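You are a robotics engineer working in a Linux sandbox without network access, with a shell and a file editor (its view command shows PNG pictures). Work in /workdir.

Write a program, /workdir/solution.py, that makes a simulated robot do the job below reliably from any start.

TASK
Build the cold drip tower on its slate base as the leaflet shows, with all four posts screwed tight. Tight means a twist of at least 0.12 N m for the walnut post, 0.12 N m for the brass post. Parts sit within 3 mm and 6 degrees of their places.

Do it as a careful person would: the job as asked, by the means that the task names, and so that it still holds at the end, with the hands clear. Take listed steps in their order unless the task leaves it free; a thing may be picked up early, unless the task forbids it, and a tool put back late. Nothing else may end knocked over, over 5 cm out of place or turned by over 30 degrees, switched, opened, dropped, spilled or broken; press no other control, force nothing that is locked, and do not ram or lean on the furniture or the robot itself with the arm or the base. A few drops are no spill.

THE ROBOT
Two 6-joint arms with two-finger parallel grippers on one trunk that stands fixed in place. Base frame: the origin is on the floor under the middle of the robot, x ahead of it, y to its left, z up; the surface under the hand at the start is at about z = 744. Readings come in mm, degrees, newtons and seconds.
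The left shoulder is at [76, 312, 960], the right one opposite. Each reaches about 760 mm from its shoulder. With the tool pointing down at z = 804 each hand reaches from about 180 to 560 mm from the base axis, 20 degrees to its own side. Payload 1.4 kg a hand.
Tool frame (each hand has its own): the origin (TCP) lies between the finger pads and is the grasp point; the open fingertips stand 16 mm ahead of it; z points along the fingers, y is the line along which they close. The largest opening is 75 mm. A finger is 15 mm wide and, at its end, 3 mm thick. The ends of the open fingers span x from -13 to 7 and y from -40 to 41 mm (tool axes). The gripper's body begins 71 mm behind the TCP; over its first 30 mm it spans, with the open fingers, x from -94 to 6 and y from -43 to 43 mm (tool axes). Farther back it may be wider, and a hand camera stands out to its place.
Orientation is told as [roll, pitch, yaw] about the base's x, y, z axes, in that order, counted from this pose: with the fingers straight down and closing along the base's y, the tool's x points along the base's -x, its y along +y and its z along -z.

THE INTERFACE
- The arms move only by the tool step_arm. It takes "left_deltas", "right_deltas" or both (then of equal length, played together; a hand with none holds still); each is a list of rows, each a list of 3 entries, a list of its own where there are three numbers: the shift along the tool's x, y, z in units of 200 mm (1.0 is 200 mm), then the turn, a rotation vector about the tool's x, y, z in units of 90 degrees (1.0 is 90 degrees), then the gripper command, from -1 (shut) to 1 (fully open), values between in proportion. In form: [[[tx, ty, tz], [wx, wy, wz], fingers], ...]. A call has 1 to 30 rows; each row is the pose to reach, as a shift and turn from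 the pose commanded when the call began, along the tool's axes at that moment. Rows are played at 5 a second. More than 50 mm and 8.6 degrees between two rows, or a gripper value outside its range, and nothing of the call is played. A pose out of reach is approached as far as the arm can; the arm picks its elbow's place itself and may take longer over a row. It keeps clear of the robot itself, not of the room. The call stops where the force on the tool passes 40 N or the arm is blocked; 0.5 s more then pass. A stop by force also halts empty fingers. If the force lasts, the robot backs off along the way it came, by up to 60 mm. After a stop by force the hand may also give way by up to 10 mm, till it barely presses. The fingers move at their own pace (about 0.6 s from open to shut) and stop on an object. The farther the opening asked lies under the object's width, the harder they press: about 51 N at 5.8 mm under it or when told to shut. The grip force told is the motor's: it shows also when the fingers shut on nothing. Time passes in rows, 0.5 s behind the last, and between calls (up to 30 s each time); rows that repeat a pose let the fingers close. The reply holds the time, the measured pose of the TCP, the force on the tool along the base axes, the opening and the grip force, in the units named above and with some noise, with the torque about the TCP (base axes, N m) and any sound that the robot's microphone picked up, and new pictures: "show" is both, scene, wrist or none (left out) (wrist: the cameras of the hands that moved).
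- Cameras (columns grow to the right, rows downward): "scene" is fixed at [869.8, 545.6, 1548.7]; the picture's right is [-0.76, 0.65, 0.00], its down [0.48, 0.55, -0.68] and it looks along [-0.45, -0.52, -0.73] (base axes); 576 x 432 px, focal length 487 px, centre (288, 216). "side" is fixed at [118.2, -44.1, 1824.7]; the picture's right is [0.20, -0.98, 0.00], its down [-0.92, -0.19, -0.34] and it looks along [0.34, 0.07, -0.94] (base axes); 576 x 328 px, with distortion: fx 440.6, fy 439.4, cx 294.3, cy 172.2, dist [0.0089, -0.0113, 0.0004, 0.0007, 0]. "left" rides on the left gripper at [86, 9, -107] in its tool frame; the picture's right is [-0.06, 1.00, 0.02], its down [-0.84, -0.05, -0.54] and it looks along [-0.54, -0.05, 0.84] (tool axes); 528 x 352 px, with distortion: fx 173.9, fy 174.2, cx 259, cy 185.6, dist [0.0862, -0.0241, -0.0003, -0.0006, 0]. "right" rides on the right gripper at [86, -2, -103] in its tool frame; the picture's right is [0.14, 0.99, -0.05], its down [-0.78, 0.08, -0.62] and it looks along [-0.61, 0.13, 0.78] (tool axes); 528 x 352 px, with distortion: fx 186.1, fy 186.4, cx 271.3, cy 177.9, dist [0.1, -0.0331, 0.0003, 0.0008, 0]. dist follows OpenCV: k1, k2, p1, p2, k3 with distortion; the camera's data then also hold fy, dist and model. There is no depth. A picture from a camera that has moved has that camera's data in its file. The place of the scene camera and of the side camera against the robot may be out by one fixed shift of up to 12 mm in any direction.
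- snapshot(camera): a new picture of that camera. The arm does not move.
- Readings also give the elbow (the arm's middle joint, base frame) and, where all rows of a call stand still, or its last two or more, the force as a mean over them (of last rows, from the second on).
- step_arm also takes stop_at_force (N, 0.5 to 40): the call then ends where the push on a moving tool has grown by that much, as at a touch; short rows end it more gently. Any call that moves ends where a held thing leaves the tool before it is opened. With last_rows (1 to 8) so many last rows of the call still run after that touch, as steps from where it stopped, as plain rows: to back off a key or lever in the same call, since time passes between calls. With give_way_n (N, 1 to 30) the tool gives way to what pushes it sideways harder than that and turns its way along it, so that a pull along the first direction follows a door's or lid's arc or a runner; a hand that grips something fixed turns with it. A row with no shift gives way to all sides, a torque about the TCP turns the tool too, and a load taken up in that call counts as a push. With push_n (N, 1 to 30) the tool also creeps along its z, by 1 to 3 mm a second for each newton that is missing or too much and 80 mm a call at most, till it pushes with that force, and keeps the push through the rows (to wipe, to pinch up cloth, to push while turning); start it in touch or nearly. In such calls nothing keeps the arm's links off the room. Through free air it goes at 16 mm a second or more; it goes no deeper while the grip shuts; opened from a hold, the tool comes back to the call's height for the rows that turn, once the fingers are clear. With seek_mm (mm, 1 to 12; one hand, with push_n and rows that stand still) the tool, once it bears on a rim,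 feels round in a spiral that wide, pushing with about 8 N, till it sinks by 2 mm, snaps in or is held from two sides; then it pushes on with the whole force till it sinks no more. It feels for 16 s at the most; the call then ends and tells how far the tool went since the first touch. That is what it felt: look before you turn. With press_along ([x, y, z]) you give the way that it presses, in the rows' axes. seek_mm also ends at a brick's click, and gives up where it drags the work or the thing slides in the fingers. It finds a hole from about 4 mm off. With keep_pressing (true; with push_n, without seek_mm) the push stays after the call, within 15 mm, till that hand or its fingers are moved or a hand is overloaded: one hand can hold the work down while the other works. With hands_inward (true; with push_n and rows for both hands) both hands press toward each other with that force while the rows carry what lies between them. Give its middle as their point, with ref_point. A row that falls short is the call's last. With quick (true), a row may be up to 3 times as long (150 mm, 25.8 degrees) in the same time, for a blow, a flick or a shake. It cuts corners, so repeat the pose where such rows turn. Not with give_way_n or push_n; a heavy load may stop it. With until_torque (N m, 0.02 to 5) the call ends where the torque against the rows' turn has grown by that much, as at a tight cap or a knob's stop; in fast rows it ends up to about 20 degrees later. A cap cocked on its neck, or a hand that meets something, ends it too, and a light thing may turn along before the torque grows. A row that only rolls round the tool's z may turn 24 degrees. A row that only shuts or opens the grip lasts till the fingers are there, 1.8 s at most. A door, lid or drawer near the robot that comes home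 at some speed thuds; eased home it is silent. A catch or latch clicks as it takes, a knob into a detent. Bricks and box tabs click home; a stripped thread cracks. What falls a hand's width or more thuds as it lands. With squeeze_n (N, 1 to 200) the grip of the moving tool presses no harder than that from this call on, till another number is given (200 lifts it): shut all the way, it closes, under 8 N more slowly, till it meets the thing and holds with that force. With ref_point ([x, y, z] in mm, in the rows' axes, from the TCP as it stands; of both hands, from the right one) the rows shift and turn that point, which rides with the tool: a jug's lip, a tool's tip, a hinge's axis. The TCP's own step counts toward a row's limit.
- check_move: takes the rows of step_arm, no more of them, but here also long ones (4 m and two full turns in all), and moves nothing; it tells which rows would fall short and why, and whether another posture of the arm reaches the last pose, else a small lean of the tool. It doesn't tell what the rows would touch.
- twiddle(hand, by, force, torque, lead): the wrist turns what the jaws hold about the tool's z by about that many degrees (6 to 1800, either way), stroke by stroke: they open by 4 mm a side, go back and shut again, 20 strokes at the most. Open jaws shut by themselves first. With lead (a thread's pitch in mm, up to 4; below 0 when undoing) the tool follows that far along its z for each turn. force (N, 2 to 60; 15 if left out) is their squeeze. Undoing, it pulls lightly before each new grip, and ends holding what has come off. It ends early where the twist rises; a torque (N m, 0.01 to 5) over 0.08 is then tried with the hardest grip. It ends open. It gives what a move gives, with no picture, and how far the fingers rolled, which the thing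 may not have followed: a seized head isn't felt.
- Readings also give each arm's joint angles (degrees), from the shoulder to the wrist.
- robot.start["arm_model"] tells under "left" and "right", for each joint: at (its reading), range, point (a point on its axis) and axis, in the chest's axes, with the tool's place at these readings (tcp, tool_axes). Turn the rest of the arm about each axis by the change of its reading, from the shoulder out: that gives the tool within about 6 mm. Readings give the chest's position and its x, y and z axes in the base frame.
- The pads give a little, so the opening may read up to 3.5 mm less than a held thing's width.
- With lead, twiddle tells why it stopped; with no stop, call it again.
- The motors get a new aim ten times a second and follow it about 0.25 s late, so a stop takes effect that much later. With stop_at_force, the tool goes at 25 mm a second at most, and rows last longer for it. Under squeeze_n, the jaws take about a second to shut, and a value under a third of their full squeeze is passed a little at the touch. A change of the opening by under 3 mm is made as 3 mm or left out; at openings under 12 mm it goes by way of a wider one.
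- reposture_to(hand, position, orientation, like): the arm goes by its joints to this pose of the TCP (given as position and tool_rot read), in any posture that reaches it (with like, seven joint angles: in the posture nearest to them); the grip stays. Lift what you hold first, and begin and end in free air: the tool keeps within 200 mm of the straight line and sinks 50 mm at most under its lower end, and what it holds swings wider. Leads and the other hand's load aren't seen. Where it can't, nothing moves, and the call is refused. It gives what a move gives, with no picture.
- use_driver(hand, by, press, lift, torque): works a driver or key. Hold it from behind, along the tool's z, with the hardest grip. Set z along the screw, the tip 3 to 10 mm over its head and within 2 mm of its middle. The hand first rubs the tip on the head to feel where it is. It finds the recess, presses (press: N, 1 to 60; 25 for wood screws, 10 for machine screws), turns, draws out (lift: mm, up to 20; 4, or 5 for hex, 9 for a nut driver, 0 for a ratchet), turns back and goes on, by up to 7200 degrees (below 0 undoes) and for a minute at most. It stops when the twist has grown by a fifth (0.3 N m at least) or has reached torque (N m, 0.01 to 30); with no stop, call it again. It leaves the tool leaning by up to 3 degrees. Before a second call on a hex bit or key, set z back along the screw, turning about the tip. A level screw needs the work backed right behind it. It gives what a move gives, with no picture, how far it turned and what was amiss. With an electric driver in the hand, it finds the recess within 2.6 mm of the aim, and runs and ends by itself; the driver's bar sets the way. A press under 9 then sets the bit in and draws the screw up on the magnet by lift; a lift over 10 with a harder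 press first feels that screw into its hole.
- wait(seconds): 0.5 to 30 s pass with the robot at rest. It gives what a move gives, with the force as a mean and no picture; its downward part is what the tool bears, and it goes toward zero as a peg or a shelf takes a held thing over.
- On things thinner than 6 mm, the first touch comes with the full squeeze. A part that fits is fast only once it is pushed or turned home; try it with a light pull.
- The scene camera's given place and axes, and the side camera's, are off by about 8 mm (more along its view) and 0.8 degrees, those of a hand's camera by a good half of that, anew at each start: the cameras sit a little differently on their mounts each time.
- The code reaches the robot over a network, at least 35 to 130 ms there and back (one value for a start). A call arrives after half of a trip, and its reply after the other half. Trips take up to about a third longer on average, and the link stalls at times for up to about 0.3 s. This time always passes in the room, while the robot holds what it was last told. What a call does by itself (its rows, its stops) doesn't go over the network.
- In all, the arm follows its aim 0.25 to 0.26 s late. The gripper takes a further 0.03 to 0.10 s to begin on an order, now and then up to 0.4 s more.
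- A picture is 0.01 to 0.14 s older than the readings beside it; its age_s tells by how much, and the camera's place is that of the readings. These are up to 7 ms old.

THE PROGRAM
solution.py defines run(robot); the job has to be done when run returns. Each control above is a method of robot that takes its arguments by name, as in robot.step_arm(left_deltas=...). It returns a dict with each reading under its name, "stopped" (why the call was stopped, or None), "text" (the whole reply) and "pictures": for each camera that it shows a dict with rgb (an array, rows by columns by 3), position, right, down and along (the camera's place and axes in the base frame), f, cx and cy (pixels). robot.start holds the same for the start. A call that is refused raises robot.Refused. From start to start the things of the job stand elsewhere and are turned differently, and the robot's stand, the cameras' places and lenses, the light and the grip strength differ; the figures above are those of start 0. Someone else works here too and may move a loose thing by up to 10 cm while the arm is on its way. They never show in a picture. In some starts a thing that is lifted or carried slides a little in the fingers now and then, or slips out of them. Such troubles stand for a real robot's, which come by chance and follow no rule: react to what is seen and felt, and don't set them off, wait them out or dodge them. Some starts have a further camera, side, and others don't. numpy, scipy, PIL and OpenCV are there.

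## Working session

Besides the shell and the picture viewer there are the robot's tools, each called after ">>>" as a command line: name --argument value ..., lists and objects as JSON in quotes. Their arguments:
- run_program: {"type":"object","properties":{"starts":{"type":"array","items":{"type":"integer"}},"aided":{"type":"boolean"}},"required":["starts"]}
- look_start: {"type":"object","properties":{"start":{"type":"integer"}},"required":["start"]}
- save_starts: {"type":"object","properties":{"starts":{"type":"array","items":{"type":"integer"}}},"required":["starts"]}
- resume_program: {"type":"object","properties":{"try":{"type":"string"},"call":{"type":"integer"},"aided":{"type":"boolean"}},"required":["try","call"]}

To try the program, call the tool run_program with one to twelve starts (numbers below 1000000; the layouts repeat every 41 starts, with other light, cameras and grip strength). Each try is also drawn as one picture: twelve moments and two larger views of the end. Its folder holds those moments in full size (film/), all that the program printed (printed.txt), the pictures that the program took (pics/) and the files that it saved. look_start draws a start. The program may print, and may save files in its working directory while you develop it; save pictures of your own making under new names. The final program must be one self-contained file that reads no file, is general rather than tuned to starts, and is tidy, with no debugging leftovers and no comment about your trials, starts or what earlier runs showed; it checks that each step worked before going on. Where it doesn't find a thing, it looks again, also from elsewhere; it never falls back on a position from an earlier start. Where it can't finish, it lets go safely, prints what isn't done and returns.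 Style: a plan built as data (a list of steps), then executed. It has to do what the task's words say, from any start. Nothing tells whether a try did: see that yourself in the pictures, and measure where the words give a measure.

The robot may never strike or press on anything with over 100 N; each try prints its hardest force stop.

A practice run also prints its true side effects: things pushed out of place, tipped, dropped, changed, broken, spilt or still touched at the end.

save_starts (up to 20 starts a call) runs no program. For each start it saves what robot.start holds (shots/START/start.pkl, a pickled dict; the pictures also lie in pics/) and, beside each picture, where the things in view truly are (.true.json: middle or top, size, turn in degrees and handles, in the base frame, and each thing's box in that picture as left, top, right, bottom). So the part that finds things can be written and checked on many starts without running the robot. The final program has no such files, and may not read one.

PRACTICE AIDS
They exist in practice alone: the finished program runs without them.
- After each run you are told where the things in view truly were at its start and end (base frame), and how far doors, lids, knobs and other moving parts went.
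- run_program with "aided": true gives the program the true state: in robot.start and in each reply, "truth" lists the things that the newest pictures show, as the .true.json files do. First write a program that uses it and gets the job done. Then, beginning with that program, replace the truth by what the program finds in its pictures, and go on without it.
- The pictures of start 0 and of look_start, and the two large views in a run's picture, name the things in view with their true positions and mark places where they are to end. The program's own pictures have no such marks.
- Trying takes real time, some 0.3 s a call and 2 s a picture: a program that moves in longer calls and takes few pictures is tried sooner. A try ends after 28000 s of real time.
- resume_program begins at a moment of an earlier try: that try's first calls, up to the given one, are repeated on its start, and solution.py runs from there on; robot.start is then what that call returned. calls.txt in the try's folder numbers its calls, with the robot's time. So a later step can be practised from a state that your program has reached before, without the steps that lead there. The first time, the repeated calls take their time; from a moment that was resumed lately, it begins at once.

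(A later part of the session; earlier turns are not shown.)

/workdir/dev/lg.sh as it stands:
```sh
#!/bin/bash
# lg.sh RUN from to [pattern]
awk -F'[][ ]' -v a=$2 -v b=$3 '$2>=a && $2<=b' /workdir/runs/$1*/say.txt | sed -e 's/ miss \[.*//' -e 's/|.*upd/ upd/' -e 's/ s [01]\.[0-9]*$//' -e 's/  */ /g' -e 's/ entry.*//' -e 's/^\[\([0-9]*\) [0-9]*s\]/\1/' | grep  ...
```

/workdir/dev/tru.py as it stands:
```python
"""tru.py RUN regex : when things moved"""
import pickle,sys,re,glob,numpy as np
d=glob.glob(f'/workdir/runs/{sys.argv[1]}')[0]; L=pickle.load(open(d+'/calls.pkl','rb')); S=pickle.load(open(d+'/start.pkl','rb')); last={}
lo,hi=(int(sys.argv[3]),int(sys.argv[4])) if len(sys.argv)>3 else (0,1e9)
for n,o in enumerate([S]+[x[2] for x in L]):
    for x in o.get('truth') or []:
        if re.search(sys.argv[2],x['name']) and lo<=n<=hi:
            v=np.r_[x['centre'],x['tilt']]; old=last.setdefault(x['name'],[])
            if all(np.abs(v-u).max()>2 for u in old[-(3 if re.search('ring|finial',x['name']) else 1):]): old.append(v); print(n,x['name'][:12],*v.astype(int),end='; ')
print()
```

View /workdir/tmp/a.png

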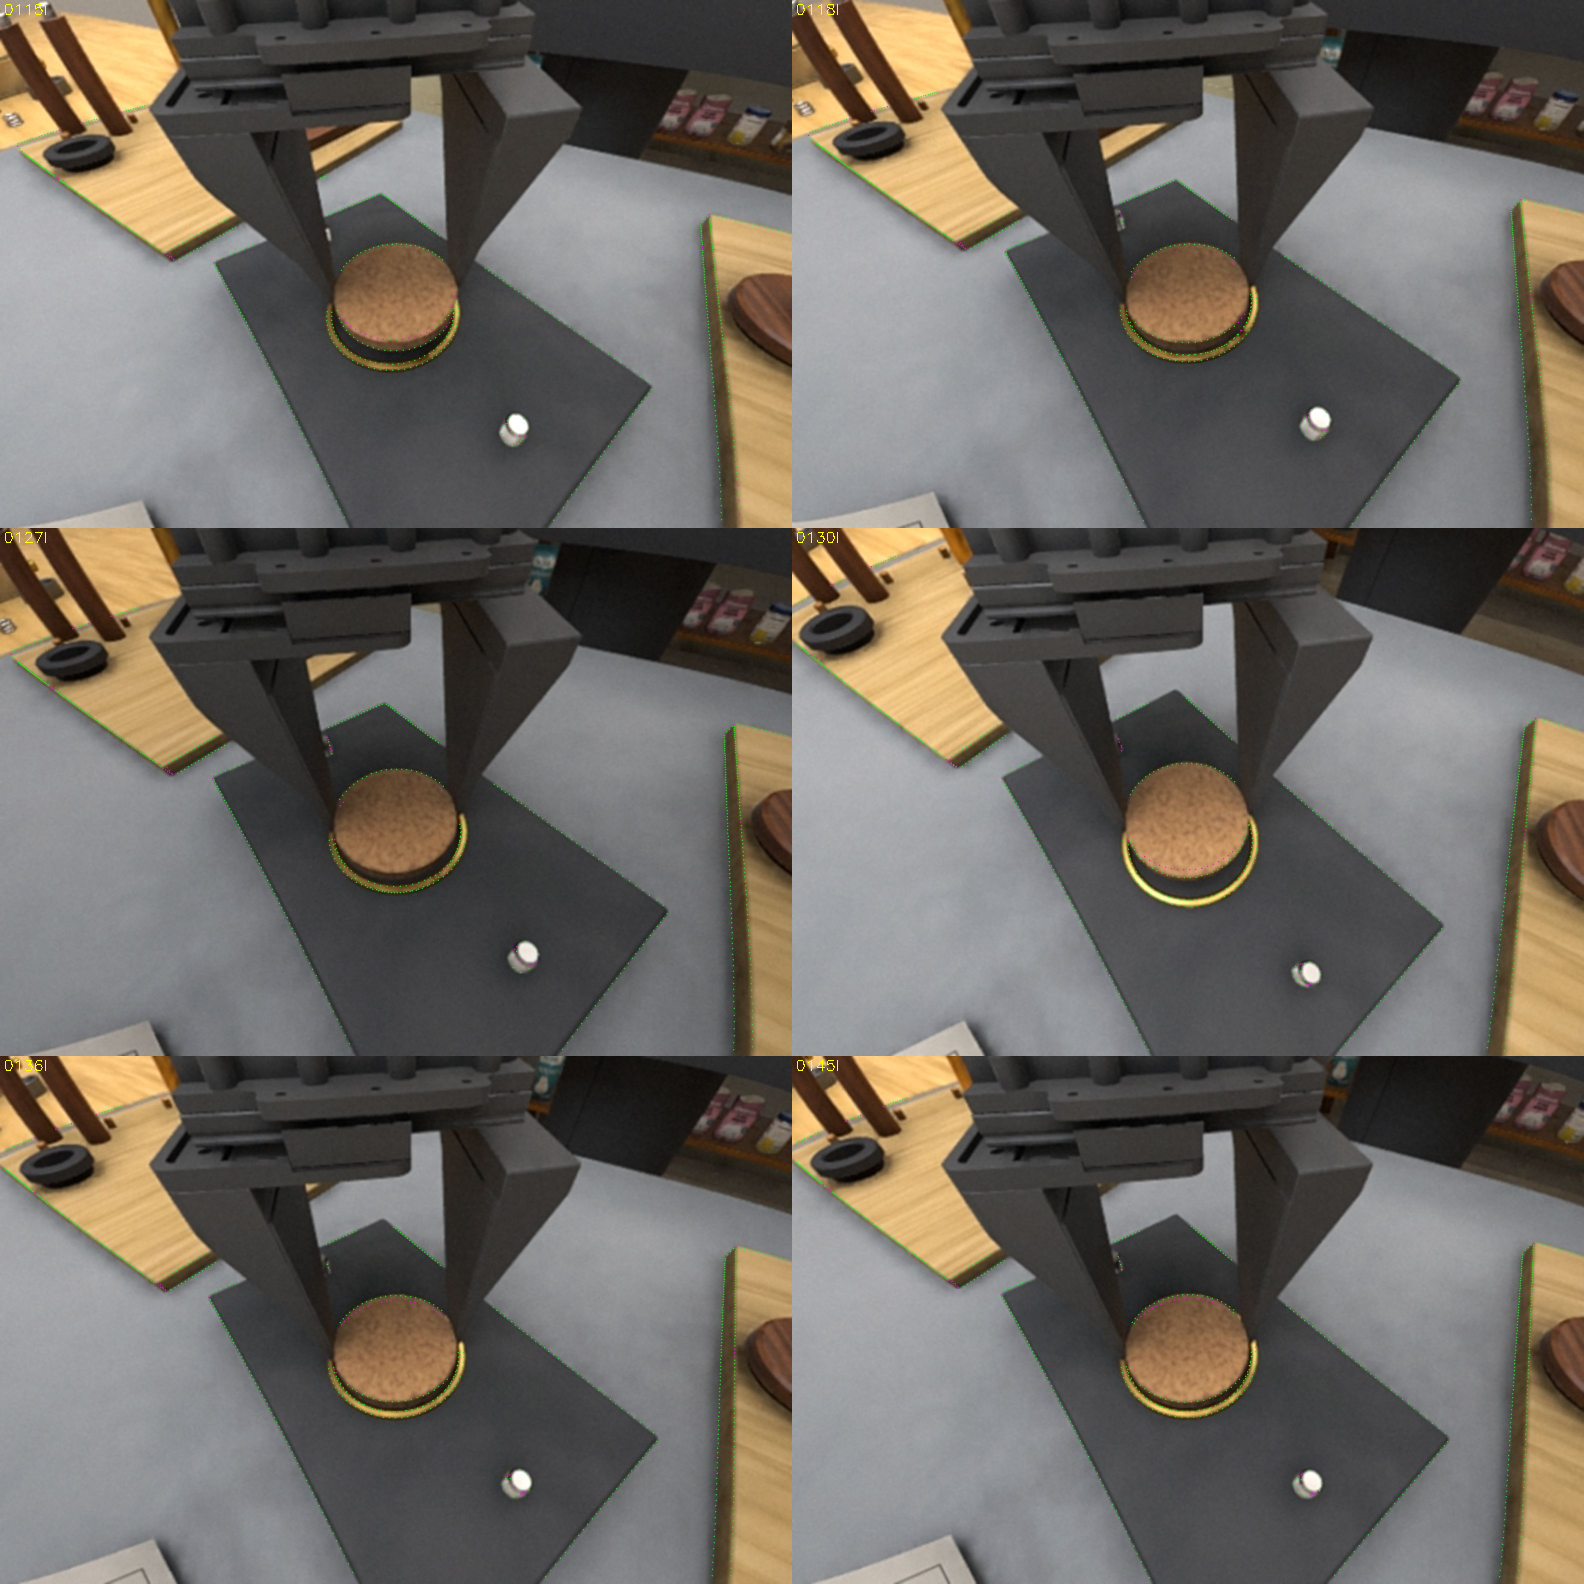

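```bash
cd /workdir && bash dev/lg.sh 021_start164 1872 2215 | grep -v -E "follow|travel" | cut -c1-130; cd dev; python3 tru.py 021_start164 finial
```

```text
1872 obs rl walnut_cover=0.70 upd [ 0.2 -0.1 0.1 -1.2 0.2 -0. ]
1872 MISFIT walnut_cover free [ 0.2 -0.1 0.8] askew 1.2
1872 DONE walnut cover 76 s
1872 STEP first finial
1872 plan brass_finial [454. 247. 759.] lean 0 right tilt 48 grip 0 merit -43.6 RELAY
1872 plan brass_finial [588. 326. 757.] lean 88 left tilt -66 grip 0 merit -37.0 RELAY
1879 obs l brass_finial=0.62 upd [ 1.4 -0.5 -0.4 0.9 0.3 -0.8]
1879 plan brass_finial [590. 326. 757.] lean 88 left tilt -66 grip 0 merit -36.3 RELAY
1884 obs l brass_finial=0.81 upd [-0.1 0.4 -0. -0.3 -0.2 0.7]
1888 settle l [ 1.2 -0.4 -1. -0.1 -0. 0.1]
1889 obs l brass_finial=0.83 upd [ 0.4 -0.1 -0. -0.7 -0.3 0.8]
1893 settle l [ 2.1 2.1 1.4 0. -0.4 0.3]
1895 settle l [-0. -0.8 0.2 -0. -0.1 -0.1]
1897 grip l 0 {'squeeze_n': 30.0} -> 18.7 29.1
1900 obs l brass_finial=0.99 upd [ 0.8 -0.1 -0.6 0.1 -1.3 0.1]
1905 obs r slate_base=-1.00 upd [ 0.1 0.1 0. -0. -0. -0. ]
1909 obs lr brass_finial=0.81 slate_base=-1.00 upd [ 0.7 0.3 -1.9 -0.1 -1.9 -0.2]
1911 settle l [-2.7 0.3 -2.7 -0.1 0.4 0.4]
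1913 obs lr brass_finial=0.83 slate_base=-1.00 upd [ 0. 0.2 -0.1 -0.1 -0.1 -0.3]
1915 settle l [ 0. 0.1 -0.1 -0.2 0.2 0.1]
1917 obs lr brass_finial=0.73 slate_base=-1.00 upd [-0.1 -0.1 -0.3 0. -0.5 -0.1]
1917 MISFIT brass_finial held [-0.3 0.7 8.4] askew 0.4
1919 lower l 1.5 0 [ 1.2 1.3 3.9 0. -0.1 -0.2] 18.7
1921 obs lr brass_finial=0.85 slate_base=-1.00 upd [ 0.1 -0.2 0.3 0.2 0.7 0.2]
1921 MISFIT brass_finial held [1.4 0.6 1.9] askew 1.0
1927 obs lr brass_finial=0.92 upd [-0.1 0.1 0.6 1.2 0.3 -0.9]
1927 plan brass_finial [454. 248. 760.] lean 0 right tilt 48 grip 0 merit -43.7 RELAY
1927 plan brass_finial [443. 396. 759.] lean 91 left tilt 78 grip 0 merit -18.3 
1934 obs l brass_finial=0.87 upd [ 0.2 0.5 -0.1 -0.2 -0.1 -0.5]
1934 plan brass_finial [444. 397. 759.] lean 91 left tilt 78 grip 0 merit -18.4 
1941 obs l brass_finial=0.67 upd [-0.2 0.2 0.1 0.6 0.1 0.3]
1945 settle l [-0.6 -0. -2. -0.2 0. 0.1]
1946 obs l brass_finial=0.70 upd [ 0.8 -3. 1.9 13.6 8.9 0.5]
1950 settle l [ 1.9 -1.4 4.4 0.4 -0.4 -0. ]
1952 settle l [ 2.9 -0.2 4.6 0.5 -0.5 -0.3]
1954 settle l [ 1.8 -1.1 4.7 0.3 -0.3 -0.3]
1954 FAILED the fingers did not get round the brass finial in carry_out>bring>pick
1956 plan brass_finial [453. 248. 760.] lean 0 left tilt 48 grip 0 merit -41.0 RELAY
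1956 plan brass_finial [444. 394. 761.] lean 107 left tilt 90 grip 0 merit -18.4 
1959 obs l brass_finial=0.58 upd [ -4.4 5.5 -3.3 -11.4 -0.6 0.1]
1959 plan brass_finial [439. 399. 758.] lean 95 left tilt 84 grip 0 merit -16.5 
1964 obs l brass_finial=0.67 upd [ 2.7 -4.6 -1.4 5.6 -8.4 -1.3]
1968 settle l [ 1.5 -1.4 0. -0.2 0. 0.1]
1969 obs l brass_finial=0.68 upd [ 0.2 -0.7 -0.1 1.8 0.2 -0.2]
1973 settle l [ 0.4 1.1 5.2 0.4 -0.3 -0. ]
1975 settle l [ 0.3 0.8 5.2 0.5 -0.1 -0.1]
1977 settle l [-0.5 0.1 5.5 0.6 -0.3 -0.2]
1977 FAILED the fingers did not get round the brass finial in carry_out>bring>pick
1979 plan brass_finial [454. 247. 760.] lean 0 left tilt 54 grip 0 merit -32.7 RELAY
1979 plan brass_finial [442. 394. 756.] lean 101 left tilt 90 grip 1 merit -24.3 
1982 obs l brass_finial=0.74 upd [ 0.6 5.1 2. -15.4 1. -1.1]
1982 plan brass_finial [443. 399. 758.] lean 86 left tilt 84 grip 0 merit -13.5 
1987 obs l brass_finial=0.57 upd [-1.2 -1.4 1.5 0.6 0.5 0.5]
1991 settle l [ 0.9 0.7 -1.8 -0. -0.1 0.2]
1992 obs l brass_finial=0.62 upd [-0.1 -0.9 0. 0.3 0.2 0.4]
1996 settle l [ 1.2 -0.3 0.7 -0. -0.2 -0. ]
1998 grip l 0 {'squeeze_n': 30.0} -> 17.8 28.3
2001 obs l brass_finial=0.83 upd [ 0.6 0.6 -5.6 0. 21.8 0.6]
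2001 FAILED the brass finial cannot be put down the way it is held in carry_out>bring>put
2003 grip l 0 {} -> 17.8 28.5
2003 FAILED the brass finial cannot be put down the way it is held in carry_out>bring>put
2005 grip l 0 {} -> 17.8 28.0
2010 obs r slate_base=-1.00 upd [ 0. -0. 0. 0. -0. -0.]
2014 obs lr brass_finial=0.62 slate_base=0.65 upd [-0.6 -0.4 1.5 0.1 -0.8 -0.2]
2016 settle l [-2.3 1.2 -0.7 0.1 0.3 0.2]
2018 obs lr brass_finial=0.59 slate_base=0.66 upd [-1.3 -0.2 2.3 -0.1 -1.9 -1.4]
2020 settle l [-1. -2. 0.3 0.3 0.2 -0.1]
2022 obs lr brass_finial=0.58 slate_base=0.69 upd [-0.2 0.1 -0. 0.1 0. 0.2]
2022 MISFIT brass_finial held [-2.2 -0.1 8.5] askew 0.2
2024 settle l [ 0.2 2. -3.1 0.2 0.2 0. ]
2026 obs lr brass_finial=0.42 slate_base=0.74 upd [-0.2 0.1 -0.4 0.1 0.2 0.3]
2028 lower l 1.5 0 [-0.3 0.6 5.4 0.3 0.3 0.2] 17.8
2030 obs lr brass_finial=0.66 slate_base=0.75 upd [-0.8 -0. 0.6 0.1 0.7 0.2]
2030 MISFIT brass_finial held [-0.4 1.4 3.4] askew 1.0
2032 settle l [-1.7 -0.1 -1.2 0.1 0. -0.2]
2034 obs lr brass_finial=0.54 slate_base=0.77 upd [ 0.2 0. -0.5 0.1 0.3 0.3]
2034 MISFIT brass_finial held [-2.8 1. 7.7] askew 0.5
2036 settle l [-0.9 2.2 2.1 0. -0.1 0.2]
2038 obs lr brass_finial=0.58 slate_base=0.82 upd [ 0. -0.1 0.2 0. -0.3 0.1]
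2040 lower l 1.5 0 [-0.2 1.9 5.1 0.1 0.1 0.3] 17.8
2042 obs lr brass_finial=0.61 slate_base=0.78 upd [-0.5 0.1 0.2 0.1 0. 0.3]
2042 MISFIT brass_finial held [-0.9 3. 3.5] askew 0.1
2044 settle l [ 0.4 0.7 -0.8 0. 0.2 -0.1]
2048 obs lr brass_finial=0.73 slate_base=0.79 upd [-0. -0. 0.7 0.2 -2.1 0.5]
2050 obs lr brass_finial=0.74 slate_base=0.80 upd [ 0.1 -0.1 0.1 0. -0.5 0.2]
2050 MISFIT brass_finial held [1. 1.7 6.6] askew 2.5
2052 lower l 1.5 0 [ 1.9 1.6 4.1 -0.1 -0.5 0.2] 17.6
2054 obs lr brass_finial=0.78 slate_base=0.84 upd [-0.4 0.1 0.1 -0. -0.2 0.2]
2054 MISFIT brass_finial held [1.5 2.5 2.8] askew 0.8
2056 settle l [ 0.1 0.5 -0.2 0.2 -0.1 0.1]
2058 obs lr brass_finial=0.77 slate_base=0.84 upd [ 0.1 0. 0. 0. -0.1 0.1]
2058 MISFIT brass_finial held [-0.7 1.6 8. ] askew 0.2
2060 lower l 1.5 0 [0.3 1.1 4.4 0.3 0. 0.3] 17.6
2062 obs lr brass_finial=0.75 slate_base=0.88 upd [-0.2 0. 0.2 0. -0.1 0.3]
2062 MISFIT brass_finial held [-0.8 2.1 2.7] askew 0.3
2064 settle l [-0.1 0.3 -0.3 0. 0.2 0.1]
2068 obs lr brass_finial=0.67 slate_base=0.93 upd [ 0.5 0. -1.1 0. 0.7 0.3]
2070 obs lr brass_finial=0.68 slate_base=0.93 upd [ 0.1 -0.1 0.3 -0. -0.4 0.1]
2070 MISFIT brass_finial held [-4.5 1.7 8.7] askew 0.6
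2072 settle l [-1. 0.8 -2. -0.1 0.4 0.3]
2074 obs lr brass_finial=0.55 slate_base=0.94 upd [-0.2 0.1 -0. -0. 0.4 0.2]
2076 lower l 1.5 0 [ 0.8 1.6 5.4 0.4 -0.4 0.2] 17.6
2078 obs lr brass_finial=0.59 slate_base=0.92 upd [-0.1 0.1 0.4 0. 0.3 0.1]
2078 MISFIT brass_finial held [0.2 1.3 3.5] askew 0.2
2080 settle l [ 0.3 -1.7 -1.7 0. 0. -0.1]
2082 obs lr brass_finial=0.64 slate_base=0.93 upd [ 0. -0.1 -0.3 -0. 0. 0.2]
2082 MISFIT brass_finial held [-0.8 -1.2 6.8] askew 0.1
2084 lower l 1.5 0 [ 2. 1.2 4.9 -0.3 -0.4 0.1] 17.6
2086 obs lr brass_finial=0.60 slate_base=0.92 upd [-0.2 0.1 0.1 -0.1 0.2 0.2]
2086 MISFIT brass_finial held [2.1 1.4 3.4] askew 0.3
2086 FAILED the brass finial did not go into its place in carry_out>recover>set_down>put
2088 grip l 0 {} -> 17.6 27.8
2093 obs r slate_base=-1.00 upd [ 0. -0. -0. 0. -0. 0.]
2097 obs lr brass_finial=0.72 slate_base=-1.00 upd [ 0.9 -0.1 -1.7 -0. 1.5 -0.3]
2099 settle l [-1.5 -0.6 -0.2 -0.3 0.1 -0.1]
2101 obs lr brass_finial=0.66 slate_base=-1.00 upd [ 0. 0. -0.3 -0. 0.2 -0.1]
2103 settle l [-0.5 0.2 -0.8 -0.3 0.1 -0.2]
2105 obs lr brass_finial=0.63 slate_base=-1.00 upd [-0.4 0. 0.1 -0.1 0. -0.3]
2105 MISFIT brass_finial held [0.1 0.3 7.6] askew 0.2
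2107 lower l 1.5 0 [ 0.6 0.9 5.5 0.1 -0.2 0.2] 17.6
2109 obs lr brass_finial=0.63 slate_base=-1.00 upd [-0.3 0.1 0.2 -0.1 0.2 -0.2]
2109 MISFIT brass_finial held [1.1 1. 4.1] askew 0.4
2111 settle l [-1.4 -0.1 -2.4 -0.2 0.3 -0.2]
2113 obs lr brass_finial=0.69 slate_base=-1.00 upd [-0.1 -0.2 -0. -0.1 0.2 -0.3]
2113 MISFIT brass_finial held [-1.5 0.2 6. ] askew 0.5
2115 lower l 1.5 0 [ 1.4 1.3 5.7 0.1 -0.4 0.1] 17.6
2117 obs lr brass_finial=0.65 slate_base=-1.00 upd [-0.2 -0.1 0.2 -0.1 -0. -0.2]
2117 MISFIT brass_finial held [1.8 1.1 4.1] askew 0.5
2119 settle l [-1.3 -0.8 0.1 -0.1 0. 0.1]
2123 obs lr brass_finial=0.76 slate_base=-1.00 upd [-0.5 -0.1 0.5 0. 0.4 -0.1]
2125 obs lr brass_finial=0.74 slate_base=-1.00 upd [-0.2 -0. 0.2 -0. -0. -0.1]
2125 MISFIT brass_finial held [-0.6 -0.9 7.9] askew 0.5
2127 lower l 1.5 0 [ 1.5 -1.3 5.1 -0. -0.2 -0.1] 17.6
2129 obs lr brass_finial=0.75 slate_base=-1.00 upd [-0.4 -0. 0.6 0. -0.2 -0. ]
2129 MISFIT brass_finial held [ 2.4 -1.1 3.1] askew 0.6
2131 settle l [-2. -1. 0.6 -0.2 0.2 0.1]
2133 obs lr brass_finial=0.78 slate_base=-1.00 upd [ 0.1 -0.1 -0.1 -0. 0.2 0. ]
2133 MISFIT brass_finial held [-1.9 -1.1 9. ] askew 0.3
2135 settle l [ 0.1 -2. -3.3 -0.1 0.4 -0.2]
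2137 obs lr brass_finial=0.67 slate_base=-1.00 upd [-0.3 0. 0.6 0. -0.4 -0. ]
2139 lower l 1.5 0 [ 1.4 0.6 3.9 -0. -0.3 -0.1] 17.6
2141 obs lr brass_finial=0.76 slate_base=-1.00 upd [-0.3 -0. -0.2 0.1 0.6 0. ]
2141 MISFIT brass_finial held [ 2.3 -0.2 3. ] askew 0.2
2143 settle l [-1. 1.6 -0.7 -0.2 0. 0.1]
2147 obs lr brass_finial=0.61 slate_base=-1.00 upd [-0.3 -0.1 0.4 -0.2 0. -0.4]
2149 obs lr brass_finial=0.63 slate_base=-1.00 upd [ 0.2 -0.1 0. -0.1 -0.5 -0.2]
2149 MISFIT brass_finial held [-3.4 1.5 7.7] askew 0.9
2151 settle l [ 0.2 1. 0.9 -0. -0. 0.2]
2153 obs lr brass_finial=0.68 slate_base=-1.00 upd [ 0. 0. -0.2 -0.1 -0. -0.2]
2155 lower l 1.5 0 [ 0.9 0.2 5. 0.1 -0.3 0. ] 17.6
2157 obs lr brass_finial=0.68 slate_base=-1.00 upd [-0.6 0. 0.5 -0.1 -0.2 -0.2]
2157 MISFIT brass_finial held [1.2 1.4 3.2] askew 0.6
2159 settle l [ 1.5 -0.1 1.8 0. -0.2 -0.1]
2161 obs lr brass_finial=0.66 slate_base=0.89 upd [ 0.3 -0.1 -0.3 -0.1 0.3 -0.1]
2161 MISFIT brass_finial held [ 2.5 -0.6 10.1] askew 0.1
2163 settle l [-0.4 -0.7 -0.8 -0.1 0. 0.2]
2165 obs lr brass_finial=0.58 slate_base=0.89 upd [ 0.1 0.1 -0.2 -0.1 -0. -0.2]
2167 lower l 1.5 0 [ 1.9 1.5 5. 0.1 -0.3 0. ] 17.6
2169 obs lr brass_finial=0.73 slate_base=-1.00 upd [ 0.1 0. 0.2 -0.1 -0.7 0. ]
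2169 MISFIT brass_finial held [1.9 1.4 3.4] askew 1.0
2169 FAILED the brass finial did not go into its place in carry_out>bring>put
2171 grip l 0 {} -> 17.6 27.6
2178 obs r slate_base=0.60 upd [ 0.1 5.3 0.1 0. -0. 0. ]
2184 obs lr brass_finial=0.62 slate_base=0.71 upd [ 1.9 0.1 -3.5 -0. 2.6 0. ]
2186 settle l [-1.9 0.7 0.6 0.4 -0.1 -0.2]
2188 obs lr brass_finial=0.64 slate_base=0.70 upd [ 1.3 -0. -1.9 0.2 -0.1 -1.2]
2190 settle l [ 2.7 -0.7 2. 0. -0.3 0.2]
2192 obs lr brass_finial=0.57 slate_base=0.71 upd [-0.3 0.1 -0.2 0.1 1. -0.1]
2192 MISFIT brass_finial held [ 2.8 -0.9 9.2] askew 0.5
2194 settle l [ 1.7 2.4 -1.7 0.5 0.3 0.2]
2196 obs lr brass_finial=0.57 slate_base=0.72 upd [-0.3 -0. 0.2 0.2 0.1 -0. ]
2198 lower l 1.5 0 [ 3.6 -2.8 3.3 -0.3 -0.2 0.1] 17.6
2200 obs lr brass_finial=0.59 slate_base=0.73 upd [-0.1 -0.1 0.1 0.2 0.4 -0. ]
2200 MISFIT brass_finial held [ 4.6 -2.9 2.1] askew 0.4
2202 lower l 4.1 0 [ 3.5 0.7 4.4 -0.2 -0.1 0.3] 17.6
2204 obs lr brass_finial=0.53 slate_base=0.74 upd [-0. -0. 0.1 0.2 -0. -0. ]
2204 MISFIT brass_finial held [3.3 0.7 1.8] askew 0.5
2210 obs lr brass_finial=0.52 upd [ 0.2 -0.1 -1. 0.1 2. -0.1]
2210 plan brass_finial [455. 247. 760.] lean 0 left tilt 48 grip 0 merit -23.2 RELAY
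2210 plan brass_finial [ 320. -169. 757.] lean 92 right tilt 78 grip 0 merit -22.7 
0 brass finial 589 330 754 88; 0 brass finial 464 250 768 0; 1899 brass finial 584 330 791 89; 1907 brass finial 453 387 767 89; 1911 brass finial 450 390 763 90; 1911 brass finial 464 250 768 0; 1915 brass finial 453 391 760 90; 1919 brass finial 454 391 754 91; 1923 brass finial 455 390 754 88; 1923 brass finial 464 250 768 0; 2000 brass finial 450 390 765 88; 2012 brass finial 480 408 764 105; 2020 brass finial 479 407 759 101; 2020 brass finial 464 250 768 0; 2024 brass finial 481 408 756 98; 2036 brass finial 483 406 761 98; 2040 brass finial 485 407 755 96; 2040 brass finial 464 250 768 0; 2044 brass finial 486 404 758 96; 2052 brass finial 487 404 754 92; 2056 brass finial 486 403 759 92; 2056 brass finial 464 250 768 0; 2072 brass finial 491 400 757 90; 2076 brass finial 493 400 754 91; 2084 brass finial 496 400 754 90; 2084 brass finial 464 250 768 0; 2090 brass finial 493 399 797 90; 2095 brass finial 492 401 767 91; 2099 brass finial 493 398 764 92; 2099 brass finial 464 250 768 0; 2103 brass finial 494 399 758 91; 2107 brass finial 494 400 754 90; 2111 brass finial 491 400 756 90; 2111 brass finial 464 250 768 0; 2131 brass finial 489 399 760 89; 2135 brass finial 491 397 755 88; 2139 brass finial 500 399 754 88; 2139 brass finial 464 250 768 0; 2143 brass finial 497 400 758 88; 2151 brass finial 500 399 760 88; 2155 brass finial 501 400 754 88; 2155 brass finial 464 250 768 0; 2173 brass finial 498 399 797 87; 2180 brass finial 321 -144 770 93; 2181 brass finial 321 -147 771 93; 2181 brass finial 464 250 768 0; 2182 brass finial 327 -160 769 88; 2186 brass finial 334 -164 766 91; 2190 brass finial 341 -167 762 90; 2190 brass finial 464 250 768 0; 2194 brass finial 339 -164 759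 91; 2198 brass finial 343 -167 754 91; 2202 brass finial 341 -164 754 92; 2202 brass finial 464 250 768 0; 2206 brass finial 342 -164 754 88; 2241 brass finial 339 -163 765 88; 2247 brass finial 554 -83 1031 178; 2247 brass finial 464 250 768 0; 2251 brass finial 554 -80 1027 175; 2263 brass finial 557 -78 1024 175; 2287 brass finial 557 -82 1025 173; 2287 brass finial 464 250 768 0; 2293 brass finial 554 -79 1025 172; 2303 brass finial 555 -82 1029 173; 2315 brass finial 557 -80 1025 172; 2315 brass finial 464 250 768 0; 2321 brass finial 550 -79 1024 175; 2331 brass finial 550 -79 1063 175; 2333 brass finial 551 -79 1103 176; 2333 brass finial 464 250 768 0; 2340 brass finial 348 -502 782 101; 2342 brass finial 267 -488 767 97; 2346 brass finial 268 -491 763 96; 2346 brass finial 464 250 768 0; 2350 brass finial 270 -491 759 95; 2354 brass finial 268 -488 759 94; 2358 brass finial 267 -490 754 94; 2358 brass finial 464 250 768 0; 2386 brass finial 270 -491 754 92; 2390 brass finial 270 -490 758 91; 2402 brass finial 268 -492 754 88; 2402 brass finial 464 250 768 0; 
```

```bash
cd /workdir && python3 dev/mont.py 021_start164 1.0 4 1879l:600,300,1000,700 1884l:600,400,1000,800 1889l:600,400,1000,800 1900l:600,400,1000,800 1941l:600,400,1000,800 1946l:600,400,1000,800 1992l:600,400,1000,800 2001l:600,400,1000,800; cat src/c_vision.py | sed -n 1,330p
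```

```text
# ---------------------------------------------------------------- pictures

ROBOT_SOLIDS = np.array([block((-160, -430, 790), (160, 430, 860)), block((-100, -110, 0), (100, 110, 790)),
                         block((-60, -60, 0), (60, 60, 1800))]
                        + [prism(0, *profile) @ inverse(stand) for stand in STANDS.values()
                           for profile in (((56, -100), (66, 30)), ((66, 30), (36, 130)))])
ROBOT_SHADE = ROBOT_SOLIDS[:3] - (0, 0, 0, 8)


@dataclass
class Posture:
    """An arm's readings, and what turns them into true joint angles."""
    joints: np.ndarray
    opening: float
    terms: np.ndarray
    slack: np.ndarray


def error_terms(joints, command):
    """What each joint's error is made of: an offset, sag and play under its load, backlash and a gain."""
    load = gravity_torques(joints)
    terms = [np.ones(6), load, np.tanh(load / 0.05), np.tanh((command - joints) / 0.4), joints / 100]
    return np.hstack([np.diag(term) for term in terms])


def posture_of(hand, reply, command):
    joints = read_joints(hand, reply)
    return Posture(joints, reply[hand + "_gripper_width"], error_terms(joints, command), np.zeros(6))


TERM_SPREAD = np.array([[0.6, 0.9, 1.0, 3.0, 2.0, 2.5], [0.01, 0.07, 0.13, 0.45, 0.6, 0.5],
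                        [0.01, 0.1, 0.1, 0.2, 0.2, 0.1], [0.2, 0.05, 0.05, 0.1, 0.15, 0.2], [0.4] * 6]).ravel()
USUAL_ERRORS = np.r_[np.zeros(24), 0.2, 0.3, 0.3, 0.3, 0, 0]
MOUNT_SPREAD = np.array([2.7, 2.7, 5.3, 0.3, 0.3, 0.3])
STAND_SPREAD = np.array([12.0, 3.5, 4.5, 0.25, 0.4, 0.1])
STAND_PITCH = -0.75
QUIRK_SPREAD = np.array([0.16, 0.22, 0.22, 0.3, 0.3, 0.3])
SLACK_SPREAD = np.array([0.05, 0.04, 0.04, 0.07, 0.07, 0.08])


class View:
    """A picture from a hand camera, with the postures of both arms at that time."""

    def __init__(self, hand, picture, postures):
        self.hand, self.postures, self.posture = hand, postures, postures[hand]
        self.rgb = np.asarray(picture["rgb"], np.uint8)
        self.smooth = cv2.GaussianBlur(self.rgb.astype(np.float32), (0, 0), 0.6)
        self.size = np.array(self.rgb.shape[1::-1])
        self.focus = np.array([picture["f"], picture.get("fy", picture["f"])])
        self.centre = np.array([picture["cx"], picture["cy"]]) - 0.5
        self.lens = np.array(picture.get("dist", np.zeros(5)), float)
        r2 = np.linspace(0, 3, 100) ** 2
        rising = 1 + 3 * self.lens[0] * r2 + 5 * self.lens[1] * r2 ** 2 > 0.5
        self.field = r2[np.cumprod(rising) > 0][-1]
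        self.pose = np.eye(4)
        self.free = np.ones(self.rgb.shape[:2], np.uint8)

    @property
    def eye(self):
        return self.pose[:3, 3]

    def project(self, points):
        """Pixels of the points, and whether they fall inside the picture."""
        local = (points - self.eye) @ self.pose[:3, :3]
        depth = np.maximum(local[..., 2], 1e-3)
        x, y = local[..., 0] / depth, local[..., 1] / depth
        r2 = x * x + y * y
        ahead = r2 < self.field
        r2 = np.minimum(r2, self.field)
        k1, k2, p1, p2 = self.lens[:4]
        gain = 1 + r2 * (k1 + k2 * r2) + 2 * (p1 * y + p2 * x) * ahead
        pixels = np.stack([x * gain + p2 * r2, y * gain + p1 * r2], axis=-1) * self.focus + self.centre
        return pixels, ahead & np.all((pixels > 2) & (pixels < self.size - 3), axis=-1)

    def rays(self, pixels):
        """Directions of the pixels in the camera's frame."""
        flat = ((pixels - self.centre) / self.focus).reshape(-1, 1, 2)
        flat = cv2.undistortPointsIter(flat, np.eye(3), self.lens, None, None, (3, 30, 1e-7))
        return unit(np.c_[flat[:, 0], np.ones(len(flat))])

    def lookup(self, image, pixels):
        index = np.clip(np.rint(pixels), 0, self.size - 1).astype(int)
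        return image[index[..., 1], index[..., 0]]

    def sees(self, points):
        pixels, inside = self.project(points)
        return pixels, inside & (self.lookup(self.free, pixels) > 0)

    def colours(self, pixels):
        spots = pixels.reshape(len(pixels), -1, 2).astype(np.float32)
        found = cv2.remap(self.smooth, spots, None, cv2.INTER_CUBIC, borderMode=cv2.BORDER_REPLICATE)
        return found.reshape(pixels.shape[:-1] + (3,))

    def mask_gripper(self, tool, margin):
        self.free[:] = 1
        for corners in gripper_hulls(self.posture.opening):
            pixels = np.clip(self.project(placed(tool, corners))[0], -3000, 3000)
            cv2.fillConvexPoly(self.free, cv2.convexHull(np.rint(pixels).astype(np.int32)), 0)
        self.free = cv2.erode(self.free, np.ones((2 * margin + 1,) * 2, np.uint8))

    def trace(self, samples):
        """Edge samples in the picture: pixels, outward normals, length per mm, and trust."""
        points = samples[..., 0, :]
        pixels = self.project(points)[0]
        along, first, second = ((self.project(points + 0.1 * samples[..., k, :])[0] - pixels) * 10
                                for k in (1, 2, 3))
        normals = unit(along)[..., ::-1] * (1, -1)
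        first, second = np.sum(first * normals, axis=-1), np.sum(second * normals, axis=-1)
        normals *= np.where(first + second > 0, -1, 1)[..., None]
        border = first * second > 0
        narrow = np.minimum(np.abs(first), np.abs(second))
        broad = np.maximum(np.abs(first), np.abs(second))
        trust = np.where(border, np.clip(broad / 4, 0.2, 1), 0.6 * np.clip(narrow - 3, 0, 1))
        return pixels, normals, norm(along), trust, border


def agreement(offsets, strengths, moved, width):
    """How well each of the edges found agrees with an outline that is moved by so many pixels."""
    return strengths * np.exp(-0.5 * ((offsets - moved[..., None]) / width) ** 2)


class Sighting:
    """The edges that a view shows near the expected outline of one thing."""

    PEAKS = 4
    NOISE = 0.55

    def __init__(self, view, samples, spacing, origin, links, covariance, least_reach):
        pixels, normals, stretch, trust, border = view.trace(samples)
        keep = trust > 0.1
        self.pixels, self.normals, self.points = pixels[keep], normals[keep], samples[keep, 0]
        self.border = border[keep]
        self.trust = (trust * np.minimum(stretch * spacing / 2.5, 1))[keep]
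        gradient = np.stack([np.sum((view.project(self.points + 0.1 * axis)[0] - self.pixels) * self.normals, axis=1)
                             for axis in np.eye(3)], axis=1) * 10
        arms = self.points - origin
        self.slopes = np.c_[gradient, np.cross(arms, gradient) * RAD, np.sum(arms * gradient, axis=1) / 100,
                            self.normals, self.border]
        self.view, self.links = view, links
        own = self.slopes[:, :7]
        doubt = np.sqrt(np.sum(own @ (links @ covariance @ links.T) * own, axis=1))
        self.doubt = max(np.percentile(doubt, 80) if keep.any() else 0, least_reach)
        self.moved = np.zeros(len(own))
        self.looseness = 0.2 + 0.3 * min(self.doubt, 3)
        self.support = 0.0

    def search(self):
        """Find the strongest edges across the outline."""
        reach = min(np.ceil(2.5 * self.doubt + 2), 14)
        steps = np.arange(-reach - 1, reach + 1.1, 0.5)
        sideways = self.normals[:, ::-1] * (1, -1)
        grid = (self.pixels[:, None, None] + self.normals[:, None, None] * steps[:, None, None]
                + sideways[:, None, None] * np.array([-1.2, 0, 1.2])[:, None])
        strip = self.view.colours(grid)
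        line = strip.mean(axis=2)
        rise = norm(line[:, 2:] - line[:, :-2])
        slant = norm(strip[:, 1:-1, 2] - strip[:, 1:-1, 0]) / 2.4
        before, here, after = rise[:, :-2], rise[:, 1:-1], rise[:, 2:]
        strength = here ** 2 / (here ** 2 + 16) / (1 + (2.2 * slant[:, 1:-1] / (here + 1)) ** 4)
        strength *= here / (cv2.dilate(rise, np.ones((1, 13), np.uint8))[:, 1:-1] + 1e-6)
        strength *= (here > before) & (here >= after)
        place = steps[2:-2] + 0.25 * (after - before) / np.maximum(2 * here - before - after, 1e-6)
        best = np.argsort(-strength, axis=1)[:, :self.PEAKS]
        self.strengths = np.take_along_axis(strength, best, axis=1)
        self.offsets = np.clip(np.take_along_axis(place, best, axis=1), -20, 20)

    def _matches(self, moved, width):
        return agreement(self.offsets, self.strengths, moved, width)

    def equations(self, width):
        """Normal equations for the state, with this picture's own small shift and blur taken out."""
        matches = self._matches(self.moved, width)
        total = matches.sum(axis=1) + 1e-9
        aims = np.sum(matches * self.offsets, axis=1) / total
        weighted = self.slopes.T * (self.trust * total / (total + 0.15) / self.NOISE ** 2)
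        matrix, vector = weighted @ self.slopes, weighted @ aims
        own = matrix[7:, 7:] + np.diag(np.array([self.looseness, self.looseness, 0.15]) ** -2)
        self.own = np.linalg.solve(own, np.c_[matrix[7:, :7], vector[7:]])
        reduced = np.c_[matrix[:7, :7], vector[:7]] - matrix[:7, 7:] @ self.own
        return reduced[:, :7], reduced[:, 7]

    def follow(self, step):
        """Move the outline by a step of the state; in its support, edges of a rare direction count for more."""
        change = self.links @ step
        own = self.own[:, 7] - self.own[:, :7] @ change
        self.moved = self.slopes @ np.r_[change, own]
        self.looseness = np.sqrt(0.12 ** 2 + 0.35 * own[:2] @ own[:2])
        matches = self._matches(self.slopes[:, :7] @ change, 0.9).max(axis=1)
        weights = self.trust * np.where(self.border, 1, 0.4)
        weights /= np.sum(self.normals @ (self.normals.T * weights @ self.normals) * self.normals, axis=1) / weights.sum() + 0.2
        self.support = np.minimum(1.5 * matches, 1) @ weights / weights.sum()


# ------------------------------------------------------------- world model

HELD_DRIFT = np.array([0.4, 0.25, 0.4, 0.2, 0.4, 0.2])
LOOSE_DRIFT = np.array([0.5, 0.5, 0.02, 0.005, 0.005, 0.3])


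@dataclass(eq=False)
class Thing:
    """A part; its pose is in the frame of the hand that holds it, or of the thing it is built on.

    It has a seat while it is not yet known to sit there; once built in, it keeps within its play about its home.
    """
    shape: Shape
    pose: np.ndarray
    slot: slice
    holder: str = None
    parent: "Thing" = None
    seat: "Seat" = None
    home: np.ndarray = None
    play: np.ndarray = None


@dataclass
class Seat:
    """Where a part is to stand: a pose on each of its supports.

    The part enters its fit at the height `entry` over that place, is free of
    everything at `clear`, and may be let go at `drop` when it is within `leeway` of the middle.
    Into a snug seat it has to be pushed, and it cannot be drawn out of that again.
    """
    supports: list
    pose: np.ndarray
    entry: float = 0.0
    clear: float = 0.0
    drop: float = 0.0
    snug: bool = False
    leeway: float = 6.0


class World:
    """One joint estimate of the arms' errors, the cameras' mounts, the parts' scale and poses.

    What the error terms leave unexplained is an arm's quirk, which holds only near the posture of its last picture.
    """

    SCALE = 0

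    def __init__(self, start):
        self.scale = 1.0
        self.base = self.top = self.bare = self.clutter = self.pegs = None
        self.things, self.phantoms = [], []
        self.greys = {}
        self.covariance = np.array([[2.5 ** 2]])
        self.errors, self.stands, self.mounts = {}, {}, {}
        self.quirks, self.anchors = dict.fromkeys(SIDE, np.zeros(6)), dict.fromkeys(SIDE, JOINT_LOW)
        self.error_slots, self.quirk_slots, self.stand_slots, self.mount_slots = {}, {}, {}, {}
        for hand in SIDE:
            picture = start["pictures"][hand]
            camera = shift(picture["position"])
            axes = np.transpose([picture["right"], picture["down"], picture["along"]])
            camera[:3, :3] = Rotation.from_matrix(axes).as_matrix()
            self.mounts[hand] = inverse(read_pose(hand, start)) @ camera
            self.errors[hand] = USUAL_ERRORS
            self.stands[hand] = STANDS[hand] @ turn(EY, STAND_PITCH)
            self.error_slots[hand] = self._new_slot(TERM_SPREAD)
            self.quirk_slots[hand] = self._new_slot(QUIRK_SPREAD)
            self.stand_slots[hand] = self._new_slot(STAND_SPREAD)
            self.mount_slots[hand] = self._new_slot(MOUNT_SPREAD, attitude_of(self.mounts[hand]))

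    @property
    def table(self):
        return self.base.pose[2, 3]

    def _new_slot(self, spread, axes=np.eye(4)):
        slot = slice(len(self.covariance), len(self.covariance) + len(spread))
        self.covariance = np.pad(self.covariance, (0, len(spread)))
        self.loosen(slot, spread, axes)
        return slot

    def loosen(self, slot, spread, axes=np.eye(4)):
        """Add doubt to a slot; for a pose, along and about the axes of a frame set off from its origin."""
        turning = np.eye(len(spread))
        if len(spread) == 6:
            turning = twist_transfer(axes[:3, 3], np.zeros(3)) @ np.kron(np.eye(2), axes[:3, :3])
        self.covariance[slot, slot] += turning @ np.diag(np.square(spread)) @ turning.T

    def add(self, shape, pose, spread):
        self.things.append(Thing(shape, pose, self._new_slot(spread)))
        return self.things[-1]

    def reset(self, thing, pose, spread, axes=np.eye(4), holder=None, parent=None):
        thing.pose, thing.holder, thing.parent, thing.seat = pose, holder, parent, None
        thing.home, thing.play = pose, np.array(spread)
        self.covariance[thing.slot] = 0
        self.covariance[:, thing.slot] = 0
        self.loosen(thing.slot, spread, axes)

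    def familiarity(self, hand, joints):
        return np.exp(-(norm(joints - self.anchors[hand]) / 35) ** 2)

    def _fade(self, slot, kept, spread):
        self.covariance[slot] *= kept
        self.covariance[:, slot] *= kept
        self.loosen(slot, np.sqrt(1 - kept ** 2) * spread)

    def drift(self, things, postures):
        """Allow for what may have changed since the last pictures."""
        for hand, posture in postures.items():
            kept = 0.995 * self.familiarity(hand, posture.joints)
            self.quirks[hand], self.anchors[hand] = kept * self.quirks[hand], posture.joints
            self._fade(self.quirk_slots[hand], kept, QUIRK_SPREAD)
            self.loosen(self.error_slots[hand], 0.01 * TERM_SPREAD)
        for thing in things:
            if thing.parent and not thing.seat:
                thing.pose = twisted(thing.home, 0.96 * twist_between(thing.home, thing.pose))
                self._fade(thing.slot, 0.96, thing.play)
            else:
                self.loosen(thing.slot, HELD_DRIFT if thing.holder else LOOSE_DRIFT)

    def offsets(self, hand, joints, terms):
        """How much the true joint angles exceed these readings."""
        return terms @ self.errors[hand] + self.familiarity(hand, joints) * self.quirks[hand]

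    def true_joints(self, hand, posture):
        return posture.joints + self.offsets(hand, posture.joints, posture.terms) + posture.slack

    def frames(self, hand, posture):
        return link_frames(self.stands[hand], self.true_joints(hand, posture))

    def tool(self, hand, posture):
        return self.frames(hand, posture)[6]

    def carrier(self, thing, postures=None):
        """The frame in which a thing's pose is kept."""
        if thing.holder:
            return self.tool(thing.holder, postures[thing.holder])
        return self.pose_of(thing.parent, postures) if thing.parent else np.eye(4)
```

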